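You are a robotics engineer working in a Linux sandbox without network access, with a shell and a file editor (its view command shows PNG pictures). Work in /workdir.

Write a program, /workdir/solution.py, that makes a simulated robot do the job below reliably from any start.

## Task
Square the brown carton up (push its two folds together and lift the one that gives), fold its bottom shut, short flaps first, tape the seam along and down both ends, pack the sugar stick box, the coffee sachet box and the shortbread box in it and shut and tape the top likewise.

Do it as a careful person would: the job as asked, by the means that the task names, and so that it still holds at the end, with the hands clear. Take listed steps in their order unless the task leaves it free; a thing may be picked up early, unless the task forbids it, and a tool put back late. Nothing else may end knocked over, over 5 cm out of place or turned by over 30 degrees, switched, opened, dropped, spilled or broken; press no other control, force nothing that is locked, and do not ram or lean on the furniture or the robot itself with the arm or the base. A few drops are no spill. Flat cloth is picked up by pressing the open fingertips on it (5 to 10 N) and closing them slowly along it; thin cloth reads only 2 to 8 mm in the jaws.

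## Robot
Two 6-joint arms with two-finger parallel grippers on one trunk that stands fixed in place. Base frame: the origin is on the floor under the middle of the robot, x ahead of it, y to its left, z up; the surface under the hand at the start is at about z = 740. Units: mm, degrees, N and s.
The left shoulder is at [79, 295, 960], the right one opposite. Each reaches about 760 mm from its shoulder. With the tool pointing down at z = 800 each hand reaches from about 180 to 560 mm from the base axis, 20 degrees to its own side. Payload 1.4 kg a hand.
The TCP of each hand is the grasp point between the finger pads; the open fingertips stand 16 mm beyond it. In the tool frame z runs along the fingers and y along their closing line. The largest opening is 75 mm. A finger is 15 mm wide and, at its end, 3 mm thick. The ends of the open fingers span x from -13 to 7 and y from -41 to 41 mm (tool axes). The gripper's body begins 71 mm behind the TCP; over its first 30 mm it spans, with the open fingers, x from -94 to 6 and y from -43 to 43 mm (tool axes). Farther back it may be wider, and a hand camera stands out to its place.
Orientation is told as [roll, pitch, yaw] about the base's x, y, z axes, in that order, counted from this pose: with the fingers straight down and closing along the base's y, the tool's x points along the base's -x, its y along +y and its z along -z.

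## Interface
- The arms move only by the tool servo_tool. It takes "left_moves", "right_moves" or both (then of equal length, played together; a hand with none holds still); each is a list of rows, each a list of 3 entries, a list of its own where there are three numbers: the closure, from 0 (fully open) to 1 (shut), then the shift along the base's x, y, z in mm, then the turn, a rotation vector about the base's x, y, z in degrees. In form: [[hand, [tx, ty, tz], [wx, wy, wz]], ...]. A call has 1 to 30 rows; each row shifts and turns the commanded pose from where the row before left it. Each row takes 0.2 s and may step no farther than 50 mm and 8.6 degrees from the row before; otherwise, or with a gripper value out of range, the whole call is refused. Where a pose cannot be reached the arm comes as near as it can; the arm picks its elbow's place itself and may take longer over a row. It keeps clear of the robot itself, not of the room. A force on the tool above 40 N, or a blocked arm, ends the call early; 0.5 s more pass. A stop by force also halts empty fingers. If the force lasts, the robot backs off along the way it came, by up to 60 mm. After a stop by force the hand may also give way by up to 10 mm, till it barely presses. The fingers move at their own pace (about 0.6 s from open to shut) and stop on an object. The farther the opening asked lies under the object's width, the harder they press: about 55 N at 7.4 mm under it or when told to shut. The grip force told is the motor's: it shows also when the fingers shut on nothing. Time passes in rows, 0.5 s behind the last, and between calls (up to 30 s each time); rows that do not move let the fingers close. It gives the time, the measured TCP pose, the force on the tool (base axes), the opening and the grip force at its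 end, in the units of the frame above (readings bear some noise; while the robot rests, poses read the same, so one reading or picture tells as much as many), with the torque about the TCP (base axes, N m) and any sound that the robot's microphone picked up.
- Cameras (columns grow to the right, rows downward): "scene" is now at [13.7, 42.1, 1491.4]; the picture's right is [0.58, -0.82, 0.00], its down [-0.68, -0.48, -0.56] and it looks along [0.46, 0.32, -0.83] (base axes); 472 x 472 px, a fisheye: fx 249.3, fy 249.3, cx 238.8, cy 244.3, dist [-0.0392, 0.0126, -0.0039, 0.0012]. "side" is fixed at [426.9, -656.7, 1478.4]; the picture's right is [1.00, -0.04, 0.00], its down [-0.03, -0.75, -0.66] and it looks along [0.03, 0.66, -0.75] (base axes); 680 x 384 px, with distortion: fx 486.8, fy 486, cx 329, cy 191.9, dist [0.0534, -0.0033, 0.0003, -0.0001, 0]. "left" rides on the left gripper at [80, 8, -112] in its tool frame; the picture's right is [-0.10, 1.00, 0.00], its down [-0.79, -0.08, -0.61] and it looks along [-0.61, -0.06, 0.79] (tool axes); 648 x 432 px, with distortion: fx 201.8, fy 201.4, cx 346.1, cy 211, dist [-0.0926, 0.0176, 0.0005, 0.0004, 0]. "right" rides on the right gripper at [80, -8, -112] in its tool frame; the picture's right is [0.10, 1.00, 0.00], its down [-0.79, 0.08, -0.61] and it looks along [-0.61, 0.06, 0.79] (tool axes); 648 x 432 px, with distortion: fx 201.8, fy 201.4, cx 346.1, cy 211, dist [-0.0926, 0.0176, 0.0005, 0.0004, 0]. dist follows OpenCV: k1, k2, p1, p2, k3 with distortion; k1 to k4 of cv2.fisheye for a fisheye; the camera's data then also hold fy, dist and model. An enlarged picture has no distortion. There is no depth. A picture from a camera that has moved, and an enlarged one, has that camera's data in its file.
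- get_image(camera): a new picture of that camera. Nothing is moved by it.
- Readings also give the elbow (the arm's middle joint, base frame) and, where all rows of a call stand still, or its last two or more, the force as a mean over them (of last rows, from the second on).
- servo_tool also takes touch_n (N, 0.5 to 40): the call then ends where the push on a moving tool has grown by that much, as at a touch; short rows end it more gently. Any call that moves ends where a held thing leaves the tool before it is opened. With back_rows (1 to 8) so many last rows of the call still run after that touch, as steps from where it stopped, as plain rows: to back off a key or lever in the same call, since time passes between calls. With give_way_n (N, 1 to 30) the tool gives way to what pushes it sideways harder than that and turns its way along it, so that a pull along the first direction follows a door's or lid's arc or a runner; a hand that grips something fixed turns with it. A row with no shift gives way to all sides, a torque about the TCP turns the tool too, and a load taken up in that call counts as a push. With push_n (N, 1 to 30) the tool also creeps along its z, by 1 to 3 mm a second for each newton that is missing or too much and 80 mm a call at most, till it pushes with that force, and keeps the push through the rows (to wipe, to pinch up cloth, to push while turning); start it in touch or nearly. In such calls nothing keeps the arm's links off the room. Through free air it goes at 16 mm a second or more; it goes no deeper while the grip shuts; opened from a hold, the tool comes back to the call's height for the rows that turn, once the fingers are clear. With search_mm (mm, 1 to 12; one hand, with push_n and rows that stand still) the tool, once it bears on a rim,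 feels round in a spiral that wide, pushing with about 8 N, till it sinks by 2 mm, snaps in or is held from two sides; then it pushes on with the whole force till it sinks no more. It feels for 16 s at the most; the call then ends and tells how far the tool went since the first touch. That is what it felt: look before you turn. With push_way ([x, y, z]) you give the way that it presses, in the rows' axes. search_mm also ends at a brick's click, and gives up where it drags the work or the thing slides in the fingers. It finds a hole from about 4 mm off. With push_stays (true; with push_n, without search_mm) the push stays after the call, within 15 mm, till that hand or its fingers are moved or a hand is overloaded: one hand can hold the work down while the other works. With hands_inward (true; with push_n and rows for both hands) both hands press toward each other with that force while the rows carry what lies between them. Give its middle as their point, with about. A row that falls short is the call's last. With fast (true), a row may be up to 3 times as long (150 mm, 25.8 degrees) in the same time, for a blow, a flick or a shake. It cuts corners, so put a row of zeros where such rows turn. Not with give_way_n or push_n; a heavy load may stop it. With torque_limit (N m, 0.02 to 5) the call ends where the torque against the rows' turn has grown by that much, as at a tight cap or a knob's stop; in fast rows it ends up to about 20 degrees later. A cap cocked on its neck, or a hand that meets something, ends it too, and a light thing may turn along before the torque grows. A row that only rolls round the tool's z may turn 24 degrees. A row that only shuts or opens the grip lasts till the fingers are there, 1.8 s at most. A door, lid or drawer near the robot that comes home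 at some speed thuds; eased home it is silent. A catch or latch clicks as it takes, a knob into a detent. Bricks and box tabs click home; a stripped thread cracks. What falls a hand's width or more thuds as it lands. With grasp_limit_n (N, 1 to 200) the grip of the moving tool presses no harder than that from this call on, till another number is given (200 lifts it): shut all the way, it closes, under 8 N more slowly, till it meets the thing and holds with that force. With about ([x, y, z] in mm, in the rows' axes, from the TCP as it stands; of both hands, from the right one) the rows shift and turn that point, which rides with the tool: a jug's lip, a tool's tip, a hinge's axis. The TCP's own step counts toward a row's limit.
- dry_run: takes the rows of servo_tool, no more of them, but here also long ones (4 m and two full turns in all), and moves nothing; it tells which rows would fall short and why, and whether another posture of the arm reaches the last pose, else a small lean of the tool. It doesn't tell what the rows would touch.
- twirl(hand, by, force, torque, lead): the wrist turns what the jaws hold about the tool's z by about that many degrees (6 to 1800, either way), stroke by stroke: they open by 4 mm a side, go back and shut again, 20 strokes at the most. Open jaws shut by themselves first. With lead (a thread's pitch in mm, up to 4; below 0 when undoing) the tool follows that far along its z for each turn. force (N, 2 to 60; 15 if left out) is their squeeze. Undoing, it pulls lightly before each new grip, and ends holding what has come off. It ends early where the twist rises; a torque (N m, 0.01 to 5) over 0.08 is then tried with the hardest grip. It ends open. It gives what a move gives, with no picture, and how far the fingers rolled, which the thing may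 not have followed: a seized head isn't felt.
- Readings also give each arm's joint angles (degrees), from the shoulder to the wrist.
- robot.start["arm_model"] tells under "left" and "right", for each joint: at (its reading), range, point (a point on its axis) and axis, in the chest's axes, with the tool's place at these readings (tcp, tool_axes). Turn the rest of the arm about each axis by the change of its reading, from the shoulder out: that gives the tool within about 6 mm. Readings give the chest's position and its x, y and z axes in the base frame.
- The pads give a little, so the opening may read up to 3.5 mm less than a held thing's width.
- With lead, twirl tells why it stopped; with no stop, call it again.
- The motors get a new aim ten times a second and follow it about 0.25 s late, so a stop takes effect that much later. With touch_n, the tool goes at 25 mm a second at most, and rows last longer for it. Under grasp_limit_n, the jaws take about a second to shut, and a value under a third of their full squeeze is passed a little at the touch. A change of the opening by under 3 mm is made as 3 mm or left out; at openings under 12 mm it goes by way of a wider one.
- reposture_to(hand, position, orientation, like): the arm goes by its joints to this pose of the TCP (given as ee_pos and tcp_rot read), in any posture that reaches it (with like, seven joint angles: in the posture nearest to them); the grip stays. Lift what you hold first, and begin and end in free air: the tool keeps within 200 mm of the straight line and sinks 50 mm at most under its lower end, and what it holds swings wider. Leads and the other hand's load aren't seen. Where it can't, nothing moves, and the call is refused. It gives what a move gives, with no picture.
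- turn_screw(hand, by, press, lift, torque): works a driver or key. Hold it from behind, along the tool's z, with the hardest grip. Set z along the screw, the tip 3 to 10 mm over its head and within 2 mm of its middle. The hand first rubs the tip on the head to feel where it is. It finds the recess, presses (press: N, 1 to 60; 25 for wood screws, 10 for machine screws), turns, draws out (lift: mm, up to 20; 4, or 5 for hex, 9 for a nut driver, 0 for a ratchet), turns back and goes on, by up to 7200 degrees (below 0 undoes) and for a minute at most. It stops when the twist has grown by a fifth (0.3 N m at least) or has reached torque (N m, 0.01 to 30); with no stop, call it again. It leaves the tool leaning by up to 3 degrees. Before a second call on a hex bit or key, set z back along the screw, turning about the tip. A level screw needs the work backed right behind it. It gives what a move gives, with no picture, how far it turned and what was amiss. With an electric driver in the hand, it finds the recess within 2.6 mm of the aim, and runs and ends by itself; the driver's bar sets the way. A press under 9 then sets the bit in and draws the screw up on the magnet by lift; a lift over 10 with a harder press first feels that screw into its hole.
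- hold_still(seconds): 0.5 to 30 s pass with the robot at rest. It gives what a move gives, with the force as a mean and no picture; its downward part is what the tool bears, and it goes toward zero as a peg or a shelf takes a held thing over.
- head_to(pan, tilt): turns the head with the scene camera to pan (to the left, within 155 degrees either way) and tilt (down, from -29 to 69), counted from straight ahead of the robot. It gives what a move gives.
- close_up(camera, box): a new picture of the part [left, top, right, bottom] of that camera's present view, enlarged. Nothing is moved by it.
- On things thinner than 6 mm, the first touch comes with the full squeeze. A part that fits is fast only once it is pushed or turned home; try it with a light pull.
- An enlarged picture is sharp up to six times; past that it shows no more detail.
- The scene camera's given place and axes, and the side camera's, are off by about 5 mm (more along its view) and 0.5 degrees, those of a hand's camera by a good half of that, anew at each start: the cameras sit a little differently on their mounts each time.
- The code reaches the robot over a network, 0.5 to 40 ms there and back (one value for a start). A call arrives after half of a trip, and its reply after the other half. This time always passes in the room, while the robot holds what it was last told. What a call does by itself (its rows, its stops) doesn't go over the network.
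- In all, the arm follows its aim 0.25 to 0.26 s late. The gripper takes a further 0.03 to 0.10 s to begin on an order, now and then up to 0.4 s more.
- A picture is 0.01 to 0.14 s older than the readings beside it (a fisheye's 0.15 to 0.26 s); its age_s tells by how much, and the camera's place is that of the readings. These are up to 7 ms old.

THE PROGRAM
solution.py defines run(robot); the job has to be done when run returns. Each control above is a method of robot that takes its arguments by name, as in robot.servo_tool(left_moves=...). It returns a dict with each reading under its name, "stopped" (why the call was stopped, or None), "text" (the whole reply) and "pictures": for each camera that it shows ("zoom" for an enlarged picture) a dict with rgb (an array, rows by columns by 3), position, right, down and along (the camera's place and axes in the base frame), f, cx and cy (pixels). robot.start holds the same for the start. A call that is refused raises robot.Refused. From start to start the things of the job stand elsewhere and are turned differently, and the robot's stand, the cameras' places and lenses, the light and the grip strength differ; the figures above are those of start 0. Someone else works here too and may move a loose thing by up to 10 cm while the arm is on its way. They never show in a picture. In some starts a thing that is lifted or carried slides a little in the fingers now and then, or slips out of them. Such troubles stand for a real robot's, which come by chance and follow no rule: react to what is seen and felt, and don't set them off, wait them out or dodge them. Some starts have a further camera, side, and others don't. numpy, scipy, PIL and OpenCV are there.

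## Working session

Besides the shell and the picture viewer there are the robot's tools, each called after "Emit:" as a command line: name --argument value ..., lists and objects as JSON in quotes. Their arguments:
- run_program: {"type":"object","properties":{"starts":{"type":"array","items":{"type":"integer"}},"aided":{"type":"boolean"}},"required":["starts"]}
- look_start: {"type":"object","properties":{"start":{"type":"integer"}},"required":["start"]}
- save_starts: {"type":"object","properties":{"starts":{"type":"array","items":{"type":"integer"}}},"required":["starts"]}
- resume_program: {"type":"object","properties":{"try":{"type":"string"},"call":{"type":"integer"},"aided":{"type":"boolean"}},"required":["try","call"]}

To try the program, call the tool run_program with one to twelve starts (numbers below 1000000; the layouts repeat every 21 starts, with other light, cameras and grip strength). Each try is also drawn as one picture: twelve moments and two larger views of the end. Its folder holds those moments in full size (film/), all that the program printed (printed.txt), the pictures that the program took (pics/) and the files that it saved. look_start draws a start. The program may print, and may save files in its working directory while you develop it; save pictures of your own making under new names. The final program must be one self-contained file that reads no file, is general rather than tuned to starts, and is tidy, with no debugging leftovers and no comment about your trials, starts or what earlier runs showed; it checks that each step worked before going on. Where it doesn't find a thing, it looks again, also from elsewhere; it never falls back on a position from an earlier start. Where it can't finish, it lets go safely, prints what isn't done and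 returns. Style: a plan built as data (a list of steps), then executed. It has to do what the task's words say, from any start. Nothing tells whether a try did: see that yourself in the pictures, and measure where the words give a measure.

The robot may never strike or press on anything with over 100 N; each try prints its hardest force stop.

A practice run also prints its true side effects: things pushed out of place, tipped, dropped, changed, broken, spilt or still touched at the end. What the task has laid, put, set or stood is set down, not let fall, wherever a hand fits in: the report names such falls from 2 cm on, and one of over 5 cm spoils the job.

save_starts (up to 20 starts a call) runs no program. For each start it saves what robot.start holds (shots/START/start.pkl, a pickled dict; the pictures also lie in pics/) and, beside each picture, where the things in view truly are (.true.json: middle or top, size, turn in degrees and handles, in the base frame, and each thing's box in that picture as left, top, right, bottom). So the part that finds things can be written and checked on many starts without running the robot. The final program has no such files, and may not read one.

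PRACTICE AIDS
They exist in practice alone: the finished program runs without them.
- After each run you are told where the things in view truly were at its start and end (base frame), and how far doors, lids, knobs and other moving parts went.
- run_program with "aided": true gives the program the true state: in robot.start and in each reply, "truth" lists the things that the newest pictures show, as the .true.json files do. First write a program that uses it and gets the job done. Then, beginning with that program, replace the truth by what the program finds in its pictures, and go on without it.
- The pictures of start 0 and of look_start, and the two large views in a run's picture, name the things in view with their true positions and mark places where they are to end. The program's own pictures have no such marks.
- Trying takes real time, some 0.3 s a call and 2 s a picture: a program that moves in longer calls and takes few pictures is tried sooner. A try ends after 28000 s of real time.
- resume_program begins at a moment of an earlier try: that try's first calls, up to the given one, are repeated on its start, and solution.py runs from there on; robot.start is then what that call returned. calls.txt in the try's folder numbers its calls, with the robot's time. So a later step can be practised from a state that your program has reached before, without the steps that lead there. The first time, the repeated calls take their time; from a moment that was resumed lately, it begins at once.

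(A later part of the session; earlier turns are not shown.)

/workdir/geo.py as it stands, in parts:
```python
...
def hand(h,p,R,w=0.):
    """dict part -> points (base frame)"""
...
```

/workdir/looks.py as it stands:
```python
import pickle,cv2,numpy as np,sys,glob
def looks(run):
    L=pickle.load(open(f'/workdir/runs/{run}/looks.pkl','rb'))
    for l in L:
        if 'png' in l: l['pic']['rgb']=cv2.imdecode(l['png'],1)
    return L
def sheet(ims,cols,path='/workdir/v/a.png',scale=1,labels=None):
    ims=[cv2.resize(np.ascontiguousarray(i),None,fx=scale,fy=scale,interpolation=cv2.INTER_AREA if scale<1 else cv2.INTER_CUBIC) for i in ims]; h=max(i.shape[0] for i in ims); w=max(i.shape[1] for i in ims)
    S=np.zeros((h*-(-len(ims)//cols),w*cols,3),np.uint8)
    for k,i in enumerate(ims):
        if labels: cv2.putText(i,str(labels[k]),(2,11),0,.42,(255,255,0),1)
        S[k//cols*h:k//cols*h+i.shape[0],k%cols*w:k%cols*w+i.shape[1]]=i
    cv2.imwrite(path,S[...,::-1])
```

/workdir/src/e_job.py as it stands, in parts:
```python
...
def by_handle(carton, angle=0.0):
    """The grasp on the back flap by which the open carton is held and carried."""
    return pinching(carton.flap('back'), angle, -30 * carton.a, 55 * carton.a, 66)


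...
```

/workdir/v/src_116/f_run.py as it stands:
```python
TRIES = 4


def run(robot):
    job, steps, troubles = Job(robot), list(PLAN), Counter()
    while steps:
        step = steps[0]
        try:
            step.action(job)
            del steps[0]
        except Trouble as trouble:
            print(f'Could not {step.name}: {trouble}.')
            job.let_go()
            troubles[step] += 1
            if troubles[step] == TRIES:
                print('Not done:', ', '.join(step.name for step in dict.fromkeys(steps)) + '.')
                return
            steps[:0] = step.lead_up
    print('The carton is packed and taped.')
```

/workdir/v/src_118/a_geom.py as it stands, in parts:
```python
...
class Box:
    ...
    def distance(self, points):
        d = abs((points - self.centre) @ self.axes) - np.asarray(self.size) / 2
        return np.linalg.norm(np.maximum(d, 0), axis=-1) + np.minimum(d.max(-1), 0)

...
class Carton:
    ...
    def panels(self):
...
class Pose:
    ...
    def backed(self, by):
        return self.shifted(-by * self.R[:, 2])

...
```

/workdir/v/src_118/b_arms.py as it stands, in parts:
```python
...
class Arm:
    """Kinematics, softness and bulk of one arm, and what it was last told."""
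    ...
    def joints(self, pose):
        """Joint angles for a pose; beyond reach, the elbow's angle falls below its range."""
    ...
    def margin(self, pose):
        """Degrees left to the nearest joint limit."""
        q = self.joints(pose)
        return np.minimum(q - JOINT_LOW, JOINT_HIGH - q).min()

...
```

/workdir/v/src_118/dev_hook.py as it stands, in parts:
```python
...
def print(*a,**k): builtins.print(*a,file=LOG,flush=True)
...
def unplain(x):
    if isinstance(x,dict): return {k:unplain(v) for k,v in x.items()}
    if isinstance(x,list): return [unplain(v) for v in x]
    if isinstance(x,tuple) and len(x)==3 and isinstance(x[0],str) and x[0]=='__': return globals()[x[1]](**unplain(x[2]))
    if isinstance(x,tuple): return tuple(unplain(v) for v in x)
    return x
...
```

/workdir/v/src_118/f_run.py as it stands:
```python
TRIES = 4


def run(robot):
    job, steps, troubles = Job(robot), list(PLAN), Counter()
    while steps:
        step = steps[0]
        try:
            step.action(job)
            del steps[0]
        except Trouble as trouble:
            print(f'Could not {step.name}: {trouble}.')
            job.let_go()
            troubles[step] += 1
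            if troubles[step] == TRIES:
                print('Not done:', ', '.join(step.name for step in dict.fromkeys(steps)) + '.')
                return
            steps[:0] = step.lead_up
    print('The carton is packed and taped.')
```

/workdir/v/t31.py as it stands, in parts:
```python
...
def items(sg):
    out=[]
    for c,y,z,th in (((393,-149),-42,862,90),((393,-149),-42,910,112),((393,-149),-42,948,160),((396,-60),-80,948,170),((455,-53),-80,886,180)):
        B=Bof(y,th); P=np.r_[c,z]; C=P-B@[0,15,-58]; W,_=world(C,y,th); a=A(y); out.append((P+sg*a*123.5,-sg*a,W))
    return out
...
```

View /workdir/v/a.png

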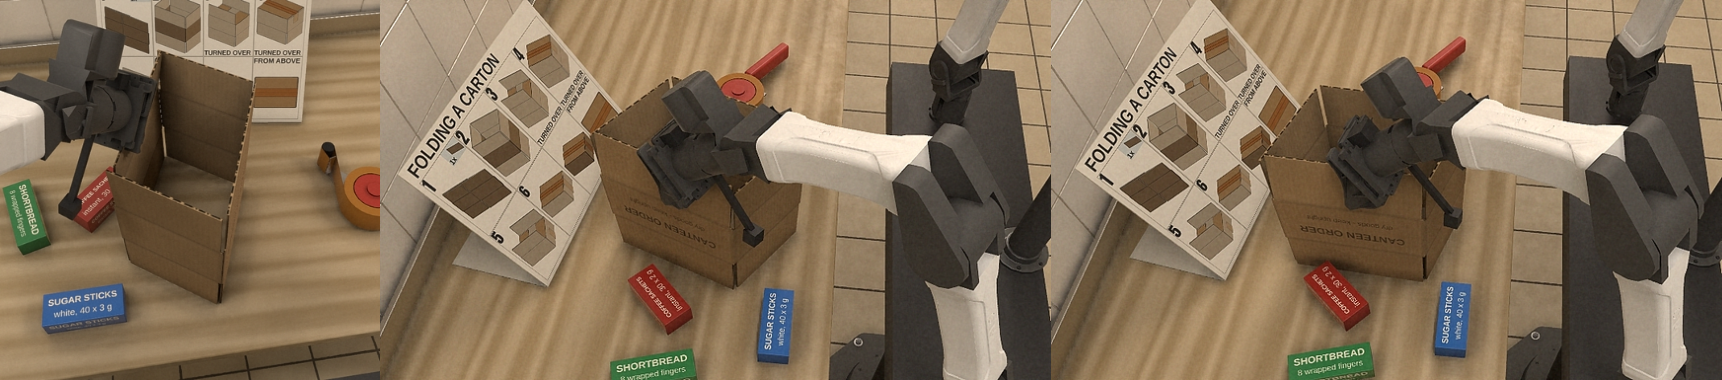

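```bash
cd /workdir; ls runs/122_start11; sed -n 84,87p runs/122_start11/calls.txt | cut -c1-600; python3 - <<'EOF'
from vis import *
L=looks('122_start11')
l=[l for l in L if l['n']==84][0]; print({k:v for k,v in l['reading'].items() if k.startswith('left')})
c=unplain(l['result']); print(c); p=by_handle(c); A=Arm('left'); print(p.p,A.joints(p),A.margin(p), A.joints(p.backed(75)))
for nm,P in geo.hand('left',p.p,p.R,33).items():
    print(nm,[round(b.distance(P).min()) for b in c.panels()])
EOF
```

```text
calls.txt
film
film.png
log.txt
looks.pkl
pics
printed.txt
solution.py
states.pkl
track.txt
84 193.3 s close_up
85 195.4 s servo_tool
86 201.1 s servo_tool
87 201.1 s get_image
{'left_ee_pos': [447.7, 51.7, 1038.0], 'left_tcp_rot': [0.1, -55.2, -28.7], 'left_wrist_force': [-1.4, -0.3, 0.9], 'left_moment': [0.03, 0.07, 0.05], 'left_grip_width': 74.6, 'left_finger_force': 0.0, 'left_joint angles': [33.9, 3.6, 0.0, 102.8, 18.5, 94.4, 3.0], 'left_elbow': [90.3, 278.9, 1223.0], "left joints allow a turn about the tool's z of": [120.0, -110.0]}
Carton(x=473.08998684210354, y=-58.33366019528657, yaw=-28.25982807284482, tip=0.0, corner=77.86610468526007, floored=False, flaps={'left': 0.0, 'right': 0.0, 'front': 0.0, 'back': 0.0})
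[502.6  22.1 994. ] [33.2 18.3 95.2 11.6 94.   2.8] 76.41193734081656 [ 34.    4.  102.6  18.6  94.7   3.3]
f+tip [113, 97, 181, 149, 133, 206, 191, 184, 240, 53, 15, 154]
f+ [104, 43, 181, 160, 136, 217, 193, 184, 244, 60, 15, 161]
f-tip [112, 96, 180, 143, 126, 200, 157, 147, 213, 53, 15, 154]
f- [104, 39, 181, 153, 128, 212, 159, 132, 218, 60, 15, 161]
rail [110, 35, 202, 223, 175, 281, 161, 126, 239, 102, 16, 204]
body [147, 62, 242, 270, 223, 333, 211, 158, 292, 143, 57, 245]
cam [72, 37, 153, 284, 261, 321, 171, 163, 221, 73, 45, 160]
wrist [160, 75, 254, 284, 239, 350, 220, 161, 305, 157, 73, 259]
fore [252, 176, 336, 409, 367, 469, 285, 225, 371, 250, 178, 343]
```

```bash
cd /workdir && wc -l src/*.py && cat src/a_geom.py src/b_arms.py
```

```text
  284 src/a_geom.py
  242 src/b_arms.py
   46 src/c_things.py
  309 src/d_eyes.py
  179 src/dev_hook.py
  875 src/e_job.py
   19 src/f_run.py
 1954 total
"""Square a flat carton up, tape its bottom, pack three boxes in it and tape its top."""
import re
from collections import Counter
from collections.abc import Callable
from contextlib import suppress
from dataclasses import dataclass, field, replace
from functools import cache, cached_property, partial
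from itertools import product

import cv2
import numpy as np
from scipy.optimize import least_squares, minimize
from scipy.spatial.transform import Rotation

X, Y, Z = np.eye(3)
TABLE = 740.0


class Trouble(Exception):
    """A step did not go as planned."""


class Slipped(Trouble):
    """A held thing left the fingers."""


# ---------------------------------------------------------------- geometry

def cos_sin(degrees):
    return np.cos(np.radians(degrees)), np.sin(np.radians(degrees))


def unit(v):
    return np.asarray(v, float) / np.linalg.norm(v)


def rot(axis, degrees):
    return cv2.Rodrigues(unit(axis) * np.radians(degrees))[0]


def turn_between(start, end):
    """Rotation vector in degrees that takes one orientation to another."""
    return Rotation.from_matrix(end @ start.T).as_rotvec(degrees=True)


def turned(vector):
    return cv2.Rodrigues(np.radians(np.asarray(vector, float)))[0]


def heading(v):
    return np.degrees(np.arctan2(v[1], v[0]))


def toward(degrees):
    return np.array([*cos_sin(degrees), 0.0])


def wrapped(degrees, period=360):
    return (degrees + period / 2) % period - period / 2


def lookup(x, table):
    """Interpolate the further columns of a table at x in its first column."""
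    table = np.array(table, float)
    return [np.interp(x, table[:, 0], column) for column in table.T[1:]]


@cache
def lattice(count):
    return np.stack(np.meshgrid(*[np.linspace(-.5, .5, count)] * 3), -1).reshape(-1, 3)


@dataclass
class Box:
    centre: np.ndarray
    axes: np.ndarray
    size: np.ndarray

    def distance(self, points):
        d = abs((points - self.centre) @ self.axes) - np.asarray(self.size) / 2
        return np.linalg.norm(np.maximum(d, 0), axis=-1) + np.minimum(d.max(-1), 0)

    def points(self, count=2):
        return self.centre + (lattice(count) * self.size) @ self.axes.T


# ---------------------------------------------------------------- the carton

LENGTH, WIDTH, BOARD, FLAP = 240.0, 170.0, 3.5, 86.0
LONG_HINGE, SHORT_HINGE = 51.0, 47.0
SIDES = ('left', 'right', 'front', 'back')


@dataclass
class Flap:
    hinge: np.ndarray
    up: np.ndarray
    inward: np.ndarray

    def along(self, angle):
        c, s = cos_sin(angle)
        return self.up * c + self.inward * s

    def outward(self, angle):
        c, s = cos_sin(angle)
        return self.up * s - self.inward * c


@dataclass
class Carton:
    """The carton as the robot faces it: a runs to the right, n from front to back, t to the end worked on."""
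    x: float
    y: float
    yaw: float
    tip: float = 0.0
    corner: float = 90.0
    floored: bool = False
    flaps: dict = field(default_factory=lambda: dict.fromkeys(SIDES, 0.0))

    @property
    def a(self):
        return toward(self.yaw)

    @cached_property
    def axes(self):
        return rot(self.a, self.tip) @ rot(Z, self.yaw)

    @property
    def n(self):
        return self.axes[:, 1]

    @property
    def t(self):
        return self.axes[:, 2]

    @property
    def foot(self):
        """How far the carton reaches from its middle toward its other end."""
        return LONG_HINGE + (BOARD / 2 if self.floored else FLAP)

    @cached_property
    def centre(self):
        c, s = cos_sin(self.tip)
        half = WIDTH / 2 * cos_sin(self.corner)[1] + BOARD
        return np.array([self.x, self.y, TABLE + self.foot * abs(c) + half * abs(s)])

    def standing_at(self, point):
        return replace(self, x=point[0], y=point[1])

    def between(self, other, share):
        """This carton, some share of the way to the place of another."""
        return replace(self, **{key: getattr(self, key) * (1 - share) + getattr(other, key) * share for key in ('x', 'y', 'yaw', 'tip')})

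    def near(self, other, distance, angle):
        return np.hypot(self.x - other.x, self.y - other.y) < distance and abs(self.yaw - other.yaw) < angle

    def at(self, u=0.0, n=0.0, t=0.0):
        return self.centre + self.axes @ [u, n, t]

    def on_top(self, u=0.0, n=0.0, above=0.0):
        return self.at(u, n, LONG_HINGE + BOARD / 2 + above)

    def tumbled(self):
        """The other ways in which the carton may have come to rest."""
        if self.flaps['back'] == 90 and not self.floored:
            return [Carton(self.x, self.y, self.yaw, 90, floored=True)]
        if self.corner < 30 or any(self.flaps.values()):
            return []
        bottom_up = Carton(self.x, self.y, self.yaw, flaps=dict.fromkeys(SIDES, 90.0))
        return [replace(self, tip=90 - self.tip)] + [bottom_up] * (self.floored and self.tip == 90)

    def flap(self, side, end=1):
        a, n, t = self.axes.T
        c, s = cos_sin(self.corner)
        across, sign = a * c + n * s, 1 if side in ('right', 'back') else -1
        if side in ('left', 'right'):
            hinge, inward = sign * LENGTH / 2 * a + end * SHORT_HINGE * t, sign * (n * c - a * s)
        else:
            hinge, inward = sign * WIDTH / 2 * across + end * LONG_HINGE * t, -sign * n
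        return Flap(self.centre + hinge - inward * BOARD / 2, end * t, inward)

    def tape(self):
        """The corners of the strips of tape that the head camera can see."""
        def strip(start, end):
            return np.array([self.at(u, n, t) for u, t in (start, end) for n in (-24, 24)])

        wall, top = -LENGTH / 2 - BOARD, LONG_HINGE + BOARD / 2
        strips = [strip((wall, -top), (wall, 60 - top))] * self.floored
        return strips + [strip((wall, top), (wall, top - 60)), strip((wall, top), (-wall, top))] * (self.flaps['back'] == 90)

    def panels(self):
        boxes = []
        for side in SIDES:
            span, half = (WIDTH, SHORT_HINGE) if side in ('left', 'right') else (LENGTH, LONG_HINGE)
            top = self.flap(side)
            hinge = np.cross(top.up, top.inward)
            parts = [(top, 0, -2 * half, span), (top, self.flaps[side], FLAP, span - 6),
                     (self.flap(side, -1), 90 * self.floored, FLAP, span - 6)]
            for flap, angle, reach, breadth in parts:
                along, out = flap.along(angle), flap.outward(angle)
                boxes.append(Box(flap.hinge + along * reach / 2, np.array([hinge, along, out]).T,
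                                 np.array([breadth, abs(reach), BOARD])))
        return boxes


# ---------------------------------------------------------------- the hands

DOWN = np.diag([-1.0, 1.0, -1.0])
TIP = np.array([0.0, 0.0, 16.0])
OPEN, PARTED, HALF, SHUT = 0.0, 0.33, 0.5, 1.0
JAWS = 75.0


@dataclass
class Pose:
    """Where a hand is to be, how far shut, and the force and torque it is to exert there."""
    p: np.ndarray
    R: np.ndarray
    grip: float = SHUT
    wrench: np.ndarray = field(default_factory=lambda: np.zeros(6))

    def shifted(self, by):
        return replace(self, p=self.p + by)

    def backed(self, by):
        return self.shifted(-by * self.R[:, 2])

    def gripping(self, grip):
        return replace(self, grip=grip)

    def pushing(self, force, at=TIP):
        return replace(self, wrench=self.wrench + np.r_[force, np.cross(self.R @ at / 1000, force)])

    def relaxed(self):
        return replace(self, wrench=np.zeros(6))


def pointing(z, x):
    z = unit(z)
    x = unit(x - z * (x @ z))
    return np.c_[x, np.cross(z, x), z]


def tilted(direction, tilt, roll=0.0):
    """Fingers tilted from straight down toward a heading, then rolled about themselves."""
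    return rot(Z, direction) @ rot(Y, -tilt) @ DOWN @ rot(Z, roll)


def placed(point, R, spot=TIP, grip=SHUT):
    """The pose that has a spot of the hand at a point."""
    return Pose(point - R @ spot, R, grip)


def finger_outline(lengths):
    share = (16 - np.array(lengths, float)) / 81
    return np.array([[x, y, 16 - 81 * k] for k in share for x in (-8 - 86 * k, 7 - k) for y in (-3 - 6 * k, 3 + 6 * k)])


FINGERS = finger_outline(np.linspace(16, -40, 29))
FINGERTIP = finger_outline([16, 10])


def touching(point, direction, R):
    """Shut fingertips just touching a surface at a point, coming along a direction."""
    pose = placed(point, R, np.array([0, 0, 13.0]))
    return pose.shifted(-direction * ((pose.p + FINGERTIP @ R.T - point) @ direction).max())


def pinching(flap, angle, offset, slant, radius=62):
    """Jaws astride a flap, offset along its hinge and slanted along it (a vector as long as the angle)."""
    c, s = cos_sin(np.linalg.norm(slant))
    along, way = flap.along(angle), unit(slant)
    return Pose(flap.hinge + radius * along + offset, pointing(way * s - along * c, -way * c - along * s))


def pressing(flap, angle, radius, offset, R, force=0.0, gap=0.0, grip=SHUT):
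    """Fingers on the outside of a flap; the force is that which it would take near the flap's rim."""
    along, out = flap.along(angle), flap.outward(angle)
    pose = placed(flap.hinge + radius * along + offset, R, TIP, grip)
    outline = FINGERS + np.sign(FINGERS) * Y * JAWS * (1 - grip) / 2
    points = pose.p + outline @ R.T - flap.hinge
    heights = np.where(points @ along < FLAP, points @ out, np.inf)
    first = heights.argmin()
    return pose.shifted(out * (1 + gap - heights[first])).pushing(-out * force * 72 / (points[first] @ along), outline[first])


# ---------------------------------------------------------------- the arms

JOINT_LOW = np.array([-148, -88, 14, -88, 2, -118.0])
JOINT_HIGH = np.array([173, 118, 175, 88, 178, 118.0])
JOINT_STIFFNESS = np.array([80, 80, 80, 15, 12, 10.0])
UPPER_ARM, FOREARM, WRIST_LINK = 264.0, np.array([245.0, 0.0, 60.0]), 74.0
WRIST_TO_TCP = np.array([44.0, 0.0, 166.3])
FLANGE = np.array([[0, 0, 1.0], [0, 1, 0], [-1, 0, 0]])
SHELF = Box(np.array([0, 0, 835.0]), np.eye(3), np.array([310, 1000, 44]))
TABLE_TOP = Box(np.array([700, 0, TABLE - 50]), np.eye(3), np.array([1040, 3000, 100]))


class Arm:
    """Kinematics, softness and bulk of one arm, and what it was last told."""

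    def __init__(self, side):
        self.side, self.sign = side, -1 if side == 'left' else 1
        self.base = np.array([60, -300.0 * self.sign, 960])
        self.pose = self.aim = None
        self.unload()

    def unload(self):
        self.load, self.weight, self.mass_centre = np.zeros((0, 4)), 0.0, np.zeros(3)

    def chain(self, q):
        """The TCP's place and axes, and each joint's place and axis."""
        R = rot(Z, self.sign * q[0])
        places, axes = [self.base, self.base + R @ [20, 0, 0]], [self.sign * Z] + [R[:, 1]] * 3
        for angle, link in ((q[1], UPPER_ARM * Z), (q[2] - 90, FOREARM), (q[3], WRIST_LINK * X)):
            R = R @ rot(Y, angle)
            places.append(places[-1] + R @ link)
        axes.append(-self.sign * R[:, 2])
        R = R @ rot(Z, -self.sign * (q[4] - 90))
        axes.append(self.sign * R[:, 0])
        R = R @ rot(X, self.sign * q[5]) @ FLANGE
        return places[-1] + R @ WRIST_TO_TCP, R, np.array(places + places[-1:]), np.array(axes)

    def joints(self, pose):
        """Joint angles for a pose; beyond reach, the elbow's angle falls below its range."""
        wrist = pose.p - pose.R @ WRIST_TO_TCP - self.base
        swing = heading(wrist)
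        M = rot(Z, -swing) @ pose.R @ FLANGE.T
        pitch = wrapped(np.degrees(np.arctan2(-M[2, 0], M[0, 0])) - 60) + 60
        c, s = cos_sin(pitch)
        out, up = np.hypot(*wrist[:2]) - 20 - WRIST_LINK * c, wrist[2] + WRIST_LINK * s
        fore, span = np.linalg.norm(FOREARM), np.hypot(out, up)
        bend = np.arccos(np.clip((span ** 2 - UPPER_ARM ** 2 - fore ** 2) / (2 * UPPER_ARM * fore), -1, 1))
        lift = np.degrees(np.arctan2(out, up) - np.arctan2(fore * np.sin(bend), UPPER_ARM + fore * np.cos(bend)))
        elbow = np.degrees(bend + np.arctan2(FOREARM[2], FOREARM[0])) - max(0.0, span - UPPER_ARM - fore)
        return np.array([self.sign * swing, lift, elbow, pitch + 90 - lift - elbow,
                         90 - self.sign * np.degrees(np.arcsin(np.clip(M[1, 0], -1, 1))),
                         self.sign * np.degrees(np.arctan2(-M[1, 2], M[1, 1]))])

    def margin(self, pose):
        """Degrees left to the nearest joint limit."""
        q = self.joints(pose)
        return np.minimum(q - JOINT_LOW, JOINT_HIGH - q).min()

    def command(self, pose):
        """The aim beyond a pose that makes the soft joints exert the pose's wrench there."""
        q = self.joints(pose)
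        if self.margin(pose) < 0:
            raise Trouble(f'the {self.side} hand cannot reach {pose.p.round()}')
        _, _, places, axes = self.chain(q)
        torque = (axes * (pose.wrench[3:] + np.cross((pose.p - places) / 1000, pose.wrench[:3]))).sum(1)
        q = np.clip(q + np.degrees(torque / JOINT_STIFFNESS), JOINT_LOW + 1, JOINT_HIGH - 1)
        return Pose(*self.chain(q)[:2], pose.grip)

    def firmly(self, pose, direction, most=22.0, stretch=88.0):
        """A pose that pushes as hard as the arm can without counting as blocked."""
        give = np.linalg.norm(self.command(pose.pushing(10 * direction)).p - pose.p) / 10
        return pose.pushing(direction * min(most, stretch / give))

    def bearing(self, pose):
        return pose.pushing(self.weight * Z, self.mass_centre)

    def eased(self, pose, spot=np.zeros(3), spare=8.0):
        """The pose, tilted outward about a spot of the hand as far as it takes to reach it."""
        axis = np.cross(pose.p - self.base, Z)
        options = [placed(pose.p + pose.R @ spot, rot(axis, tilt) @ pose.R, spot, pose.grip) for tilt in range(0, 60, 2)]
        return next((option for option in options if self.margin(option) > spare), pose)

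    def balls(self, q, grip):
        """Balls (x, y, z, radius) that cover the hand, its load and the arm."""
        p, R, places, _ = self.chain(q)
        half = JAWS * (1 - grip) / 2
        finger = [(0, 1, 9, 8), (-8, 3, -8, 13), (-4, 4, -33, 12), (-35, 6, -33, 19), (-4, 4, -58, 12),
                  (-45, 5, -58, 21), (-80, 3, -60, 13)]
        hand = [(x, side * (half + y), z, r) for x, y, z, r in finger for side in (-1, 1)]
        hand += [(x, y, -86, 20) for x in (-78, -44, -10) for y in (-27, 0, 27)]
        hand += [(-44, 0, -130, 33), (88, -8 * self.sign, -122, 21), (35, 0, -130, 14)]
        hand = np.r_[np.array(hand, float), self.load]
        elbow, bend, wrist = places[2:5]
        links = [(*wrist, 45), (*bend, 45)] + [(*(bend + (elbow - bend) * k), 42) for k in (.25, .5, .75, 1)]
        return np.r_[np.c_[p + hand[:, :3] @ R.T, hand[:, 3]], links]

    def clearance(self, path, grip, boxes, others):
        """Least gap between the arm at each of some joint angles and boxes or other balls."""
        balls = np.array([self.balls(q, grip) for q in path])
        centres, radii = balls[..., :3], balls[..., 3]
        offset = centres - self.base
        column = np.hypot(np.maximum(np.hypot(offset[..., 0], offset[..., 1]) - 62, 0), np.maximum(offset[..., 2] - 30, 0))
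        gaps = [column] + [box.distance(centres) for box in [SHELF, TABLE_TOP, *boxes]]
        gaps.append((np.linalg.norm(centres[:, :, None] - others[:, :3], axis=-1) - others[:, 3]).min(-1) - 25)
        return (np.min(gaps, 0) - radii).min(1)


def joint_line(start, end, step=4.0):
    return np.linspace(start, end, int(abs((end - start) * [2, 2, 1.5, 1, 1, .7]).max() / step) + 2)


def find_route(start, end, clear):
    """Joint angles from start to end, by a few random detours if the direct way is not clear."""
    if clear(start, end):
        return [start, end]
    random = np.random.default_rng(0)
    trees = [[[start]], [[end]]]
    for attempt in range(600):
        grown, other = trees[attempt % 2], trees[1 - attempt % 2]
        branch = grown[random.integers(len(grown)) if attempt % 4 > 1 else 0]
        aim = other[0][0] if random.random() < .5 else branch[-1]
        via = branch[-1] + (aim - branch[-1]) * random.random() + random.normal(size=6) * random.uniform(4, 25)
        via = np.clip(via, JOINT_LOW + 8, JOINT_HIGH - 8)
        if not clear(branch[-1], via):
            continue
        grown.append(branch + [via])
        for meeting in sorted(other, key=lambda b: np.linalg.norm(b[-1] - via))[:2]:
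            if clear(via, meeting[-1]):
                route = (grown[-1] + meeting[::-1])[::1 if attempt % 2 == 0 else -1]
                for i in range(len(route) - 2, 0, -1):
                    if clear(route[i - 1], route[i + 1]):
                        del route[i]
                return route
    return None


class Body:
    """Moves the two arms and keeps the latest readings."""

    def __init__(self, robot):
        self.robot, self.reading, self.sounds = robot, robot.start, ''
        self.left, self.right = self.arms = Arm('left'), Arm('right')
        for arm in self.arms:
            self.resync(arm, 1 - self.opening(arm) / JAWS)

    def call(self, name, **arguments):
        try:
            reply = getattr(self.robot, name)(**arguments)
        except self.robot.Refused as refusal:
            raise Trouble(f'{name} was refused ({refusal})') from None
        if 'left_ee_pos' in reply:
            self.reading = reply
        self.sounds += ''.join(line for line in reply['text'].split('\n') if 'heard' in line)
        return reply

    def opening(self, arm):
        return self.reading[arm.side + '_grip_width']

    def measured(self, arm):
        R = Rotation.from_euler('xyz', self.reading[arm.side + '_tcp_rot'], degrees=True).as_matrix() @ DOWN
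        return Pose(np.array(self.reading[arm.side + '_ee_pos'], float), R, 1 - self.opening(arm) / JAWS)

    def balls(self):
        hands = {arm: self.measured(arm) for arm in self.arms}
        return np.concatenate([arm.balls(arm.joints(hand), hand.grip) for arm, hand in hands.items()])

    def resync(self, arm, grip):
        arm.pose = arm.aim = self.measured(arm).gripping(float(np.clip(grip, 0, 1)))

    def wait(self, seconds):
        self.call('hold_still', seconds=seconds)

    def play(self, paths, step, turn, options):
        """Play the lists of poses in paths together; gives why it ended early, if it did, and at which pose."""
        rows, aims, stage = {arm: [] for arm in paths}, {arm: [arm.aim] for arm in paths}, []
        for i in range(max(map(len, paths.values()))):
            goals = {arm: arm.command(path[min(i, len(path) - 1)]) for arm, path in paths.items()}
            steps = {arm: (goal.p - aims[arm][-1].p, turn_between(aims[arm][-1].R, goal.R)) for arm, goal in goals.items()}
            count = int(max(max(np.linalg.norm(d) / step, np.linalg.norm(w) / turn) for d, w in steps.values())) + 1
            stage += [i] * count
            for arm, (d, w) in steps.items():
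                for _ in range(count):
                    rows[arm].append([float(goals[arm].grip), (d / count).tolist(), (w / count).tolist()])
                    aims[arm].append(Pose(aims[arm][-1].p + d / count, turned(w / count) @ aims[arm][-1].R, goals[arm].grip))
        for first in range(0, len(stage), 30):
            reply = self.call('servo_tool', **{arm.side + '_moves': rows[arm][first:first + 30] for arm in paths}, **options)
            row = re.search(r'row (\d+)', reply['stopped'] or '')
            last = min(first + (int(row[1]) if row else 30), len(stage))
            for arm in paths:
                arm.aim = aims[arm][last]
            if reply['stopped'] or 'out of reach' in reply['text']:
                for arm in self.arms if reply['stopped'] else paths:
                    self.resync(arm, arm.aim.grip)
                return reply['stopped'] or 'a pose was out of reach', stage[last - 1]
        for arm, path in paths.items():
            arm.pose = path[-1]
        return None, None

    def move(self, paths, step=20.0, turn=7.0, **options):
        """Lead arms through their lists of poses, going on once, more slowly, after a stop.

        A stop relaxes both arms, so an idle one has to take up its push again."""
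        idle = {arm: [arm.pose] for arm in self.arms if arm not in paths and arm.pose.wrench.any()}
        for pace in (step, step * .6):
            reason, stage = self.play(paths, pace, turn, options)
            if not reason:
                return
            if idle:
                self.play(idle, 20, 7, {})
            if 'left the tool' in reason:
                raise Slipped('the held thing has left the fingers')
            paths = {arm: path[min(stage + ('reach' in reason), len(path) - 1):] for arm, path in paths.items()}
        raise Trouble(reason)

    def go(self, arm, *path, **options):
        self.move({arm: path}, **options)

    def route(self, arm, goal, boxes):
        """Poses that take an arm to a goal clear of the boxes and of the other arm."""
        other = self.arms[arm is self.left]
        others = np.r_[other.balls(other.joints(other.aim), other.aim.grip), other.balls(other.joints(other.pose), other.aim.grip)]
        start, end = arm.joints(arm.pose), arm.joints(goal)
        if arm.margin(goal) < 0:
            raise Trouble(f'the {arm.side} hand cannot reach {goal.p.round()}')
        grip = min(arm.pose.grip, goal.grip)
        at_start, at_end = arm.clearance([start, end], grip, boxes, others)

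        def clear(a, b):
            line = joint_line(a, b)
            need = np.minimum(at_start - 2 + abs(line - start).max(1) / 2, at_end - 2 + abs(line - end).max(1) / 2)
            return (arm.clearance(line, grip, boxes, others) > np.minimum(need, 22)).all()

        corners = find_route(start, end, clear)
        if corners is None:
            raise Trouble(f'no clear way for the {arm.side} hand')
        poses = [Pose(*arm.chain(q)[:2], goal.grip) for a, b in zip(corners, corners[1:]) for q in joint_line(a, b, 7)[1:]]
        return [arm.bearing(pose) for pose in poses]

    def travel(self, arm, goal, boxes):
        self.go(arm, *self.route(arm, goal, boxes), step=35, turn=8.4)
```

```bash
cd /workdir && cat src/c_things.py src/f_run.py
```

```text
# ---------------------------------------------------------------- the goods and the tape gun

GOODS = {'sugar stick box': (125, 52, 36), 'coffee sachet box': (115, 54, 40), 'shortbread box': (135, 50, 34)}
GOODS_WEIGHT = 2.2
GUN_SIZE = np.array([307, 125, 58.0])
GUN_GRIP, GUN_ROLL, GUN_ROLLER, GUN_MASS = np.array([[-45, -19, 0], [37, 9.5, 0], [141.5, -50.5, 0], [30, 0, -3]])
GUN_WEIGHT, ROLLER_RADIUS = 4.0, 12.0
GUN_BALLS = np.array([(37 + 26 * c, 9.5 + 26 * s, 0, 32) for c, s in map(cos_sin, range(0, 360, 60))]
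                     + [(u, -19, 0, 17) for u in (-138, -108, -78)] + [(130, -40, 0, 28), (100, -30, 0, 30)])
FROM_BEHIND = rot(Y, -40) @ DOWN
FROM_AHEAD = rot(Y, -15) @ pointing(-Z, X)


def on_table(x, y, yaw, size):
    return Box(np.array([x, y, TABLE + size[2] / 2]), rot(Z, yaw), np.array(size, float))


def place_of(box):
    return [*box.centre[:2], heading(box.axes[:, 0])]


def gun_outline(centre, axes):
    """The roll, the tape from it round the roller, and the handle."""
    def drum(u, v, radius):
        return np.array([[u + radius * c, v + radius * s, w] for c, s in map(cos_sin, range(0, 360, 18)) for w in (-24, 28)])

    handle = Box(np.array([-88, -19, 0]), np.eye(3), np.array([130, 20, 28]))
    return [centre + part @ axes.T for part in (drum(*GUN_ROLL[:2], 53), np.r_[drum(*GUN_ROLLER[:2], 12), drum(48, -42, 1)], handle.points())]


def gun_grasp(gun, hold):
    return Pose(gun.centre + gun.axes @ GUN_GRIP, gun.axes @ hold)


def in_hand(points, hold):
    """Points of the gun in the axes of the hand that holds it."""
    return (points - GUN_GRIP) @ hold


def hanging(draw, lean):
    """The gun's axes, roller down, with its handle leaning toward the way it is drawn."""
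    c, s = cos_sin(lean)
    u, v = -Z * c - draw * s, Z * s - draw * c
    return np.c_[u, v, np.cross(u, v)]
TRIES = 5


def run(robot):
    job, steps, troubles = Job(robot), list(PLAN), Counter()
    while steps:
        step = steps[0]
        try:
            step.action(job)
            del steps[0]
        except Trouble as trouble:
            print(f'Could not {step.name}: {trouble}.')
            job.let_go()
            troubles[step] += 1
            if troubles[step] == TRIES:
                print('Not done:', ', '.join(step.name for step in dict.fromkeys(steps)) + '.')
                return
            steps[:0] = step.lead_up
    print('The carton is packed and taped.')
```

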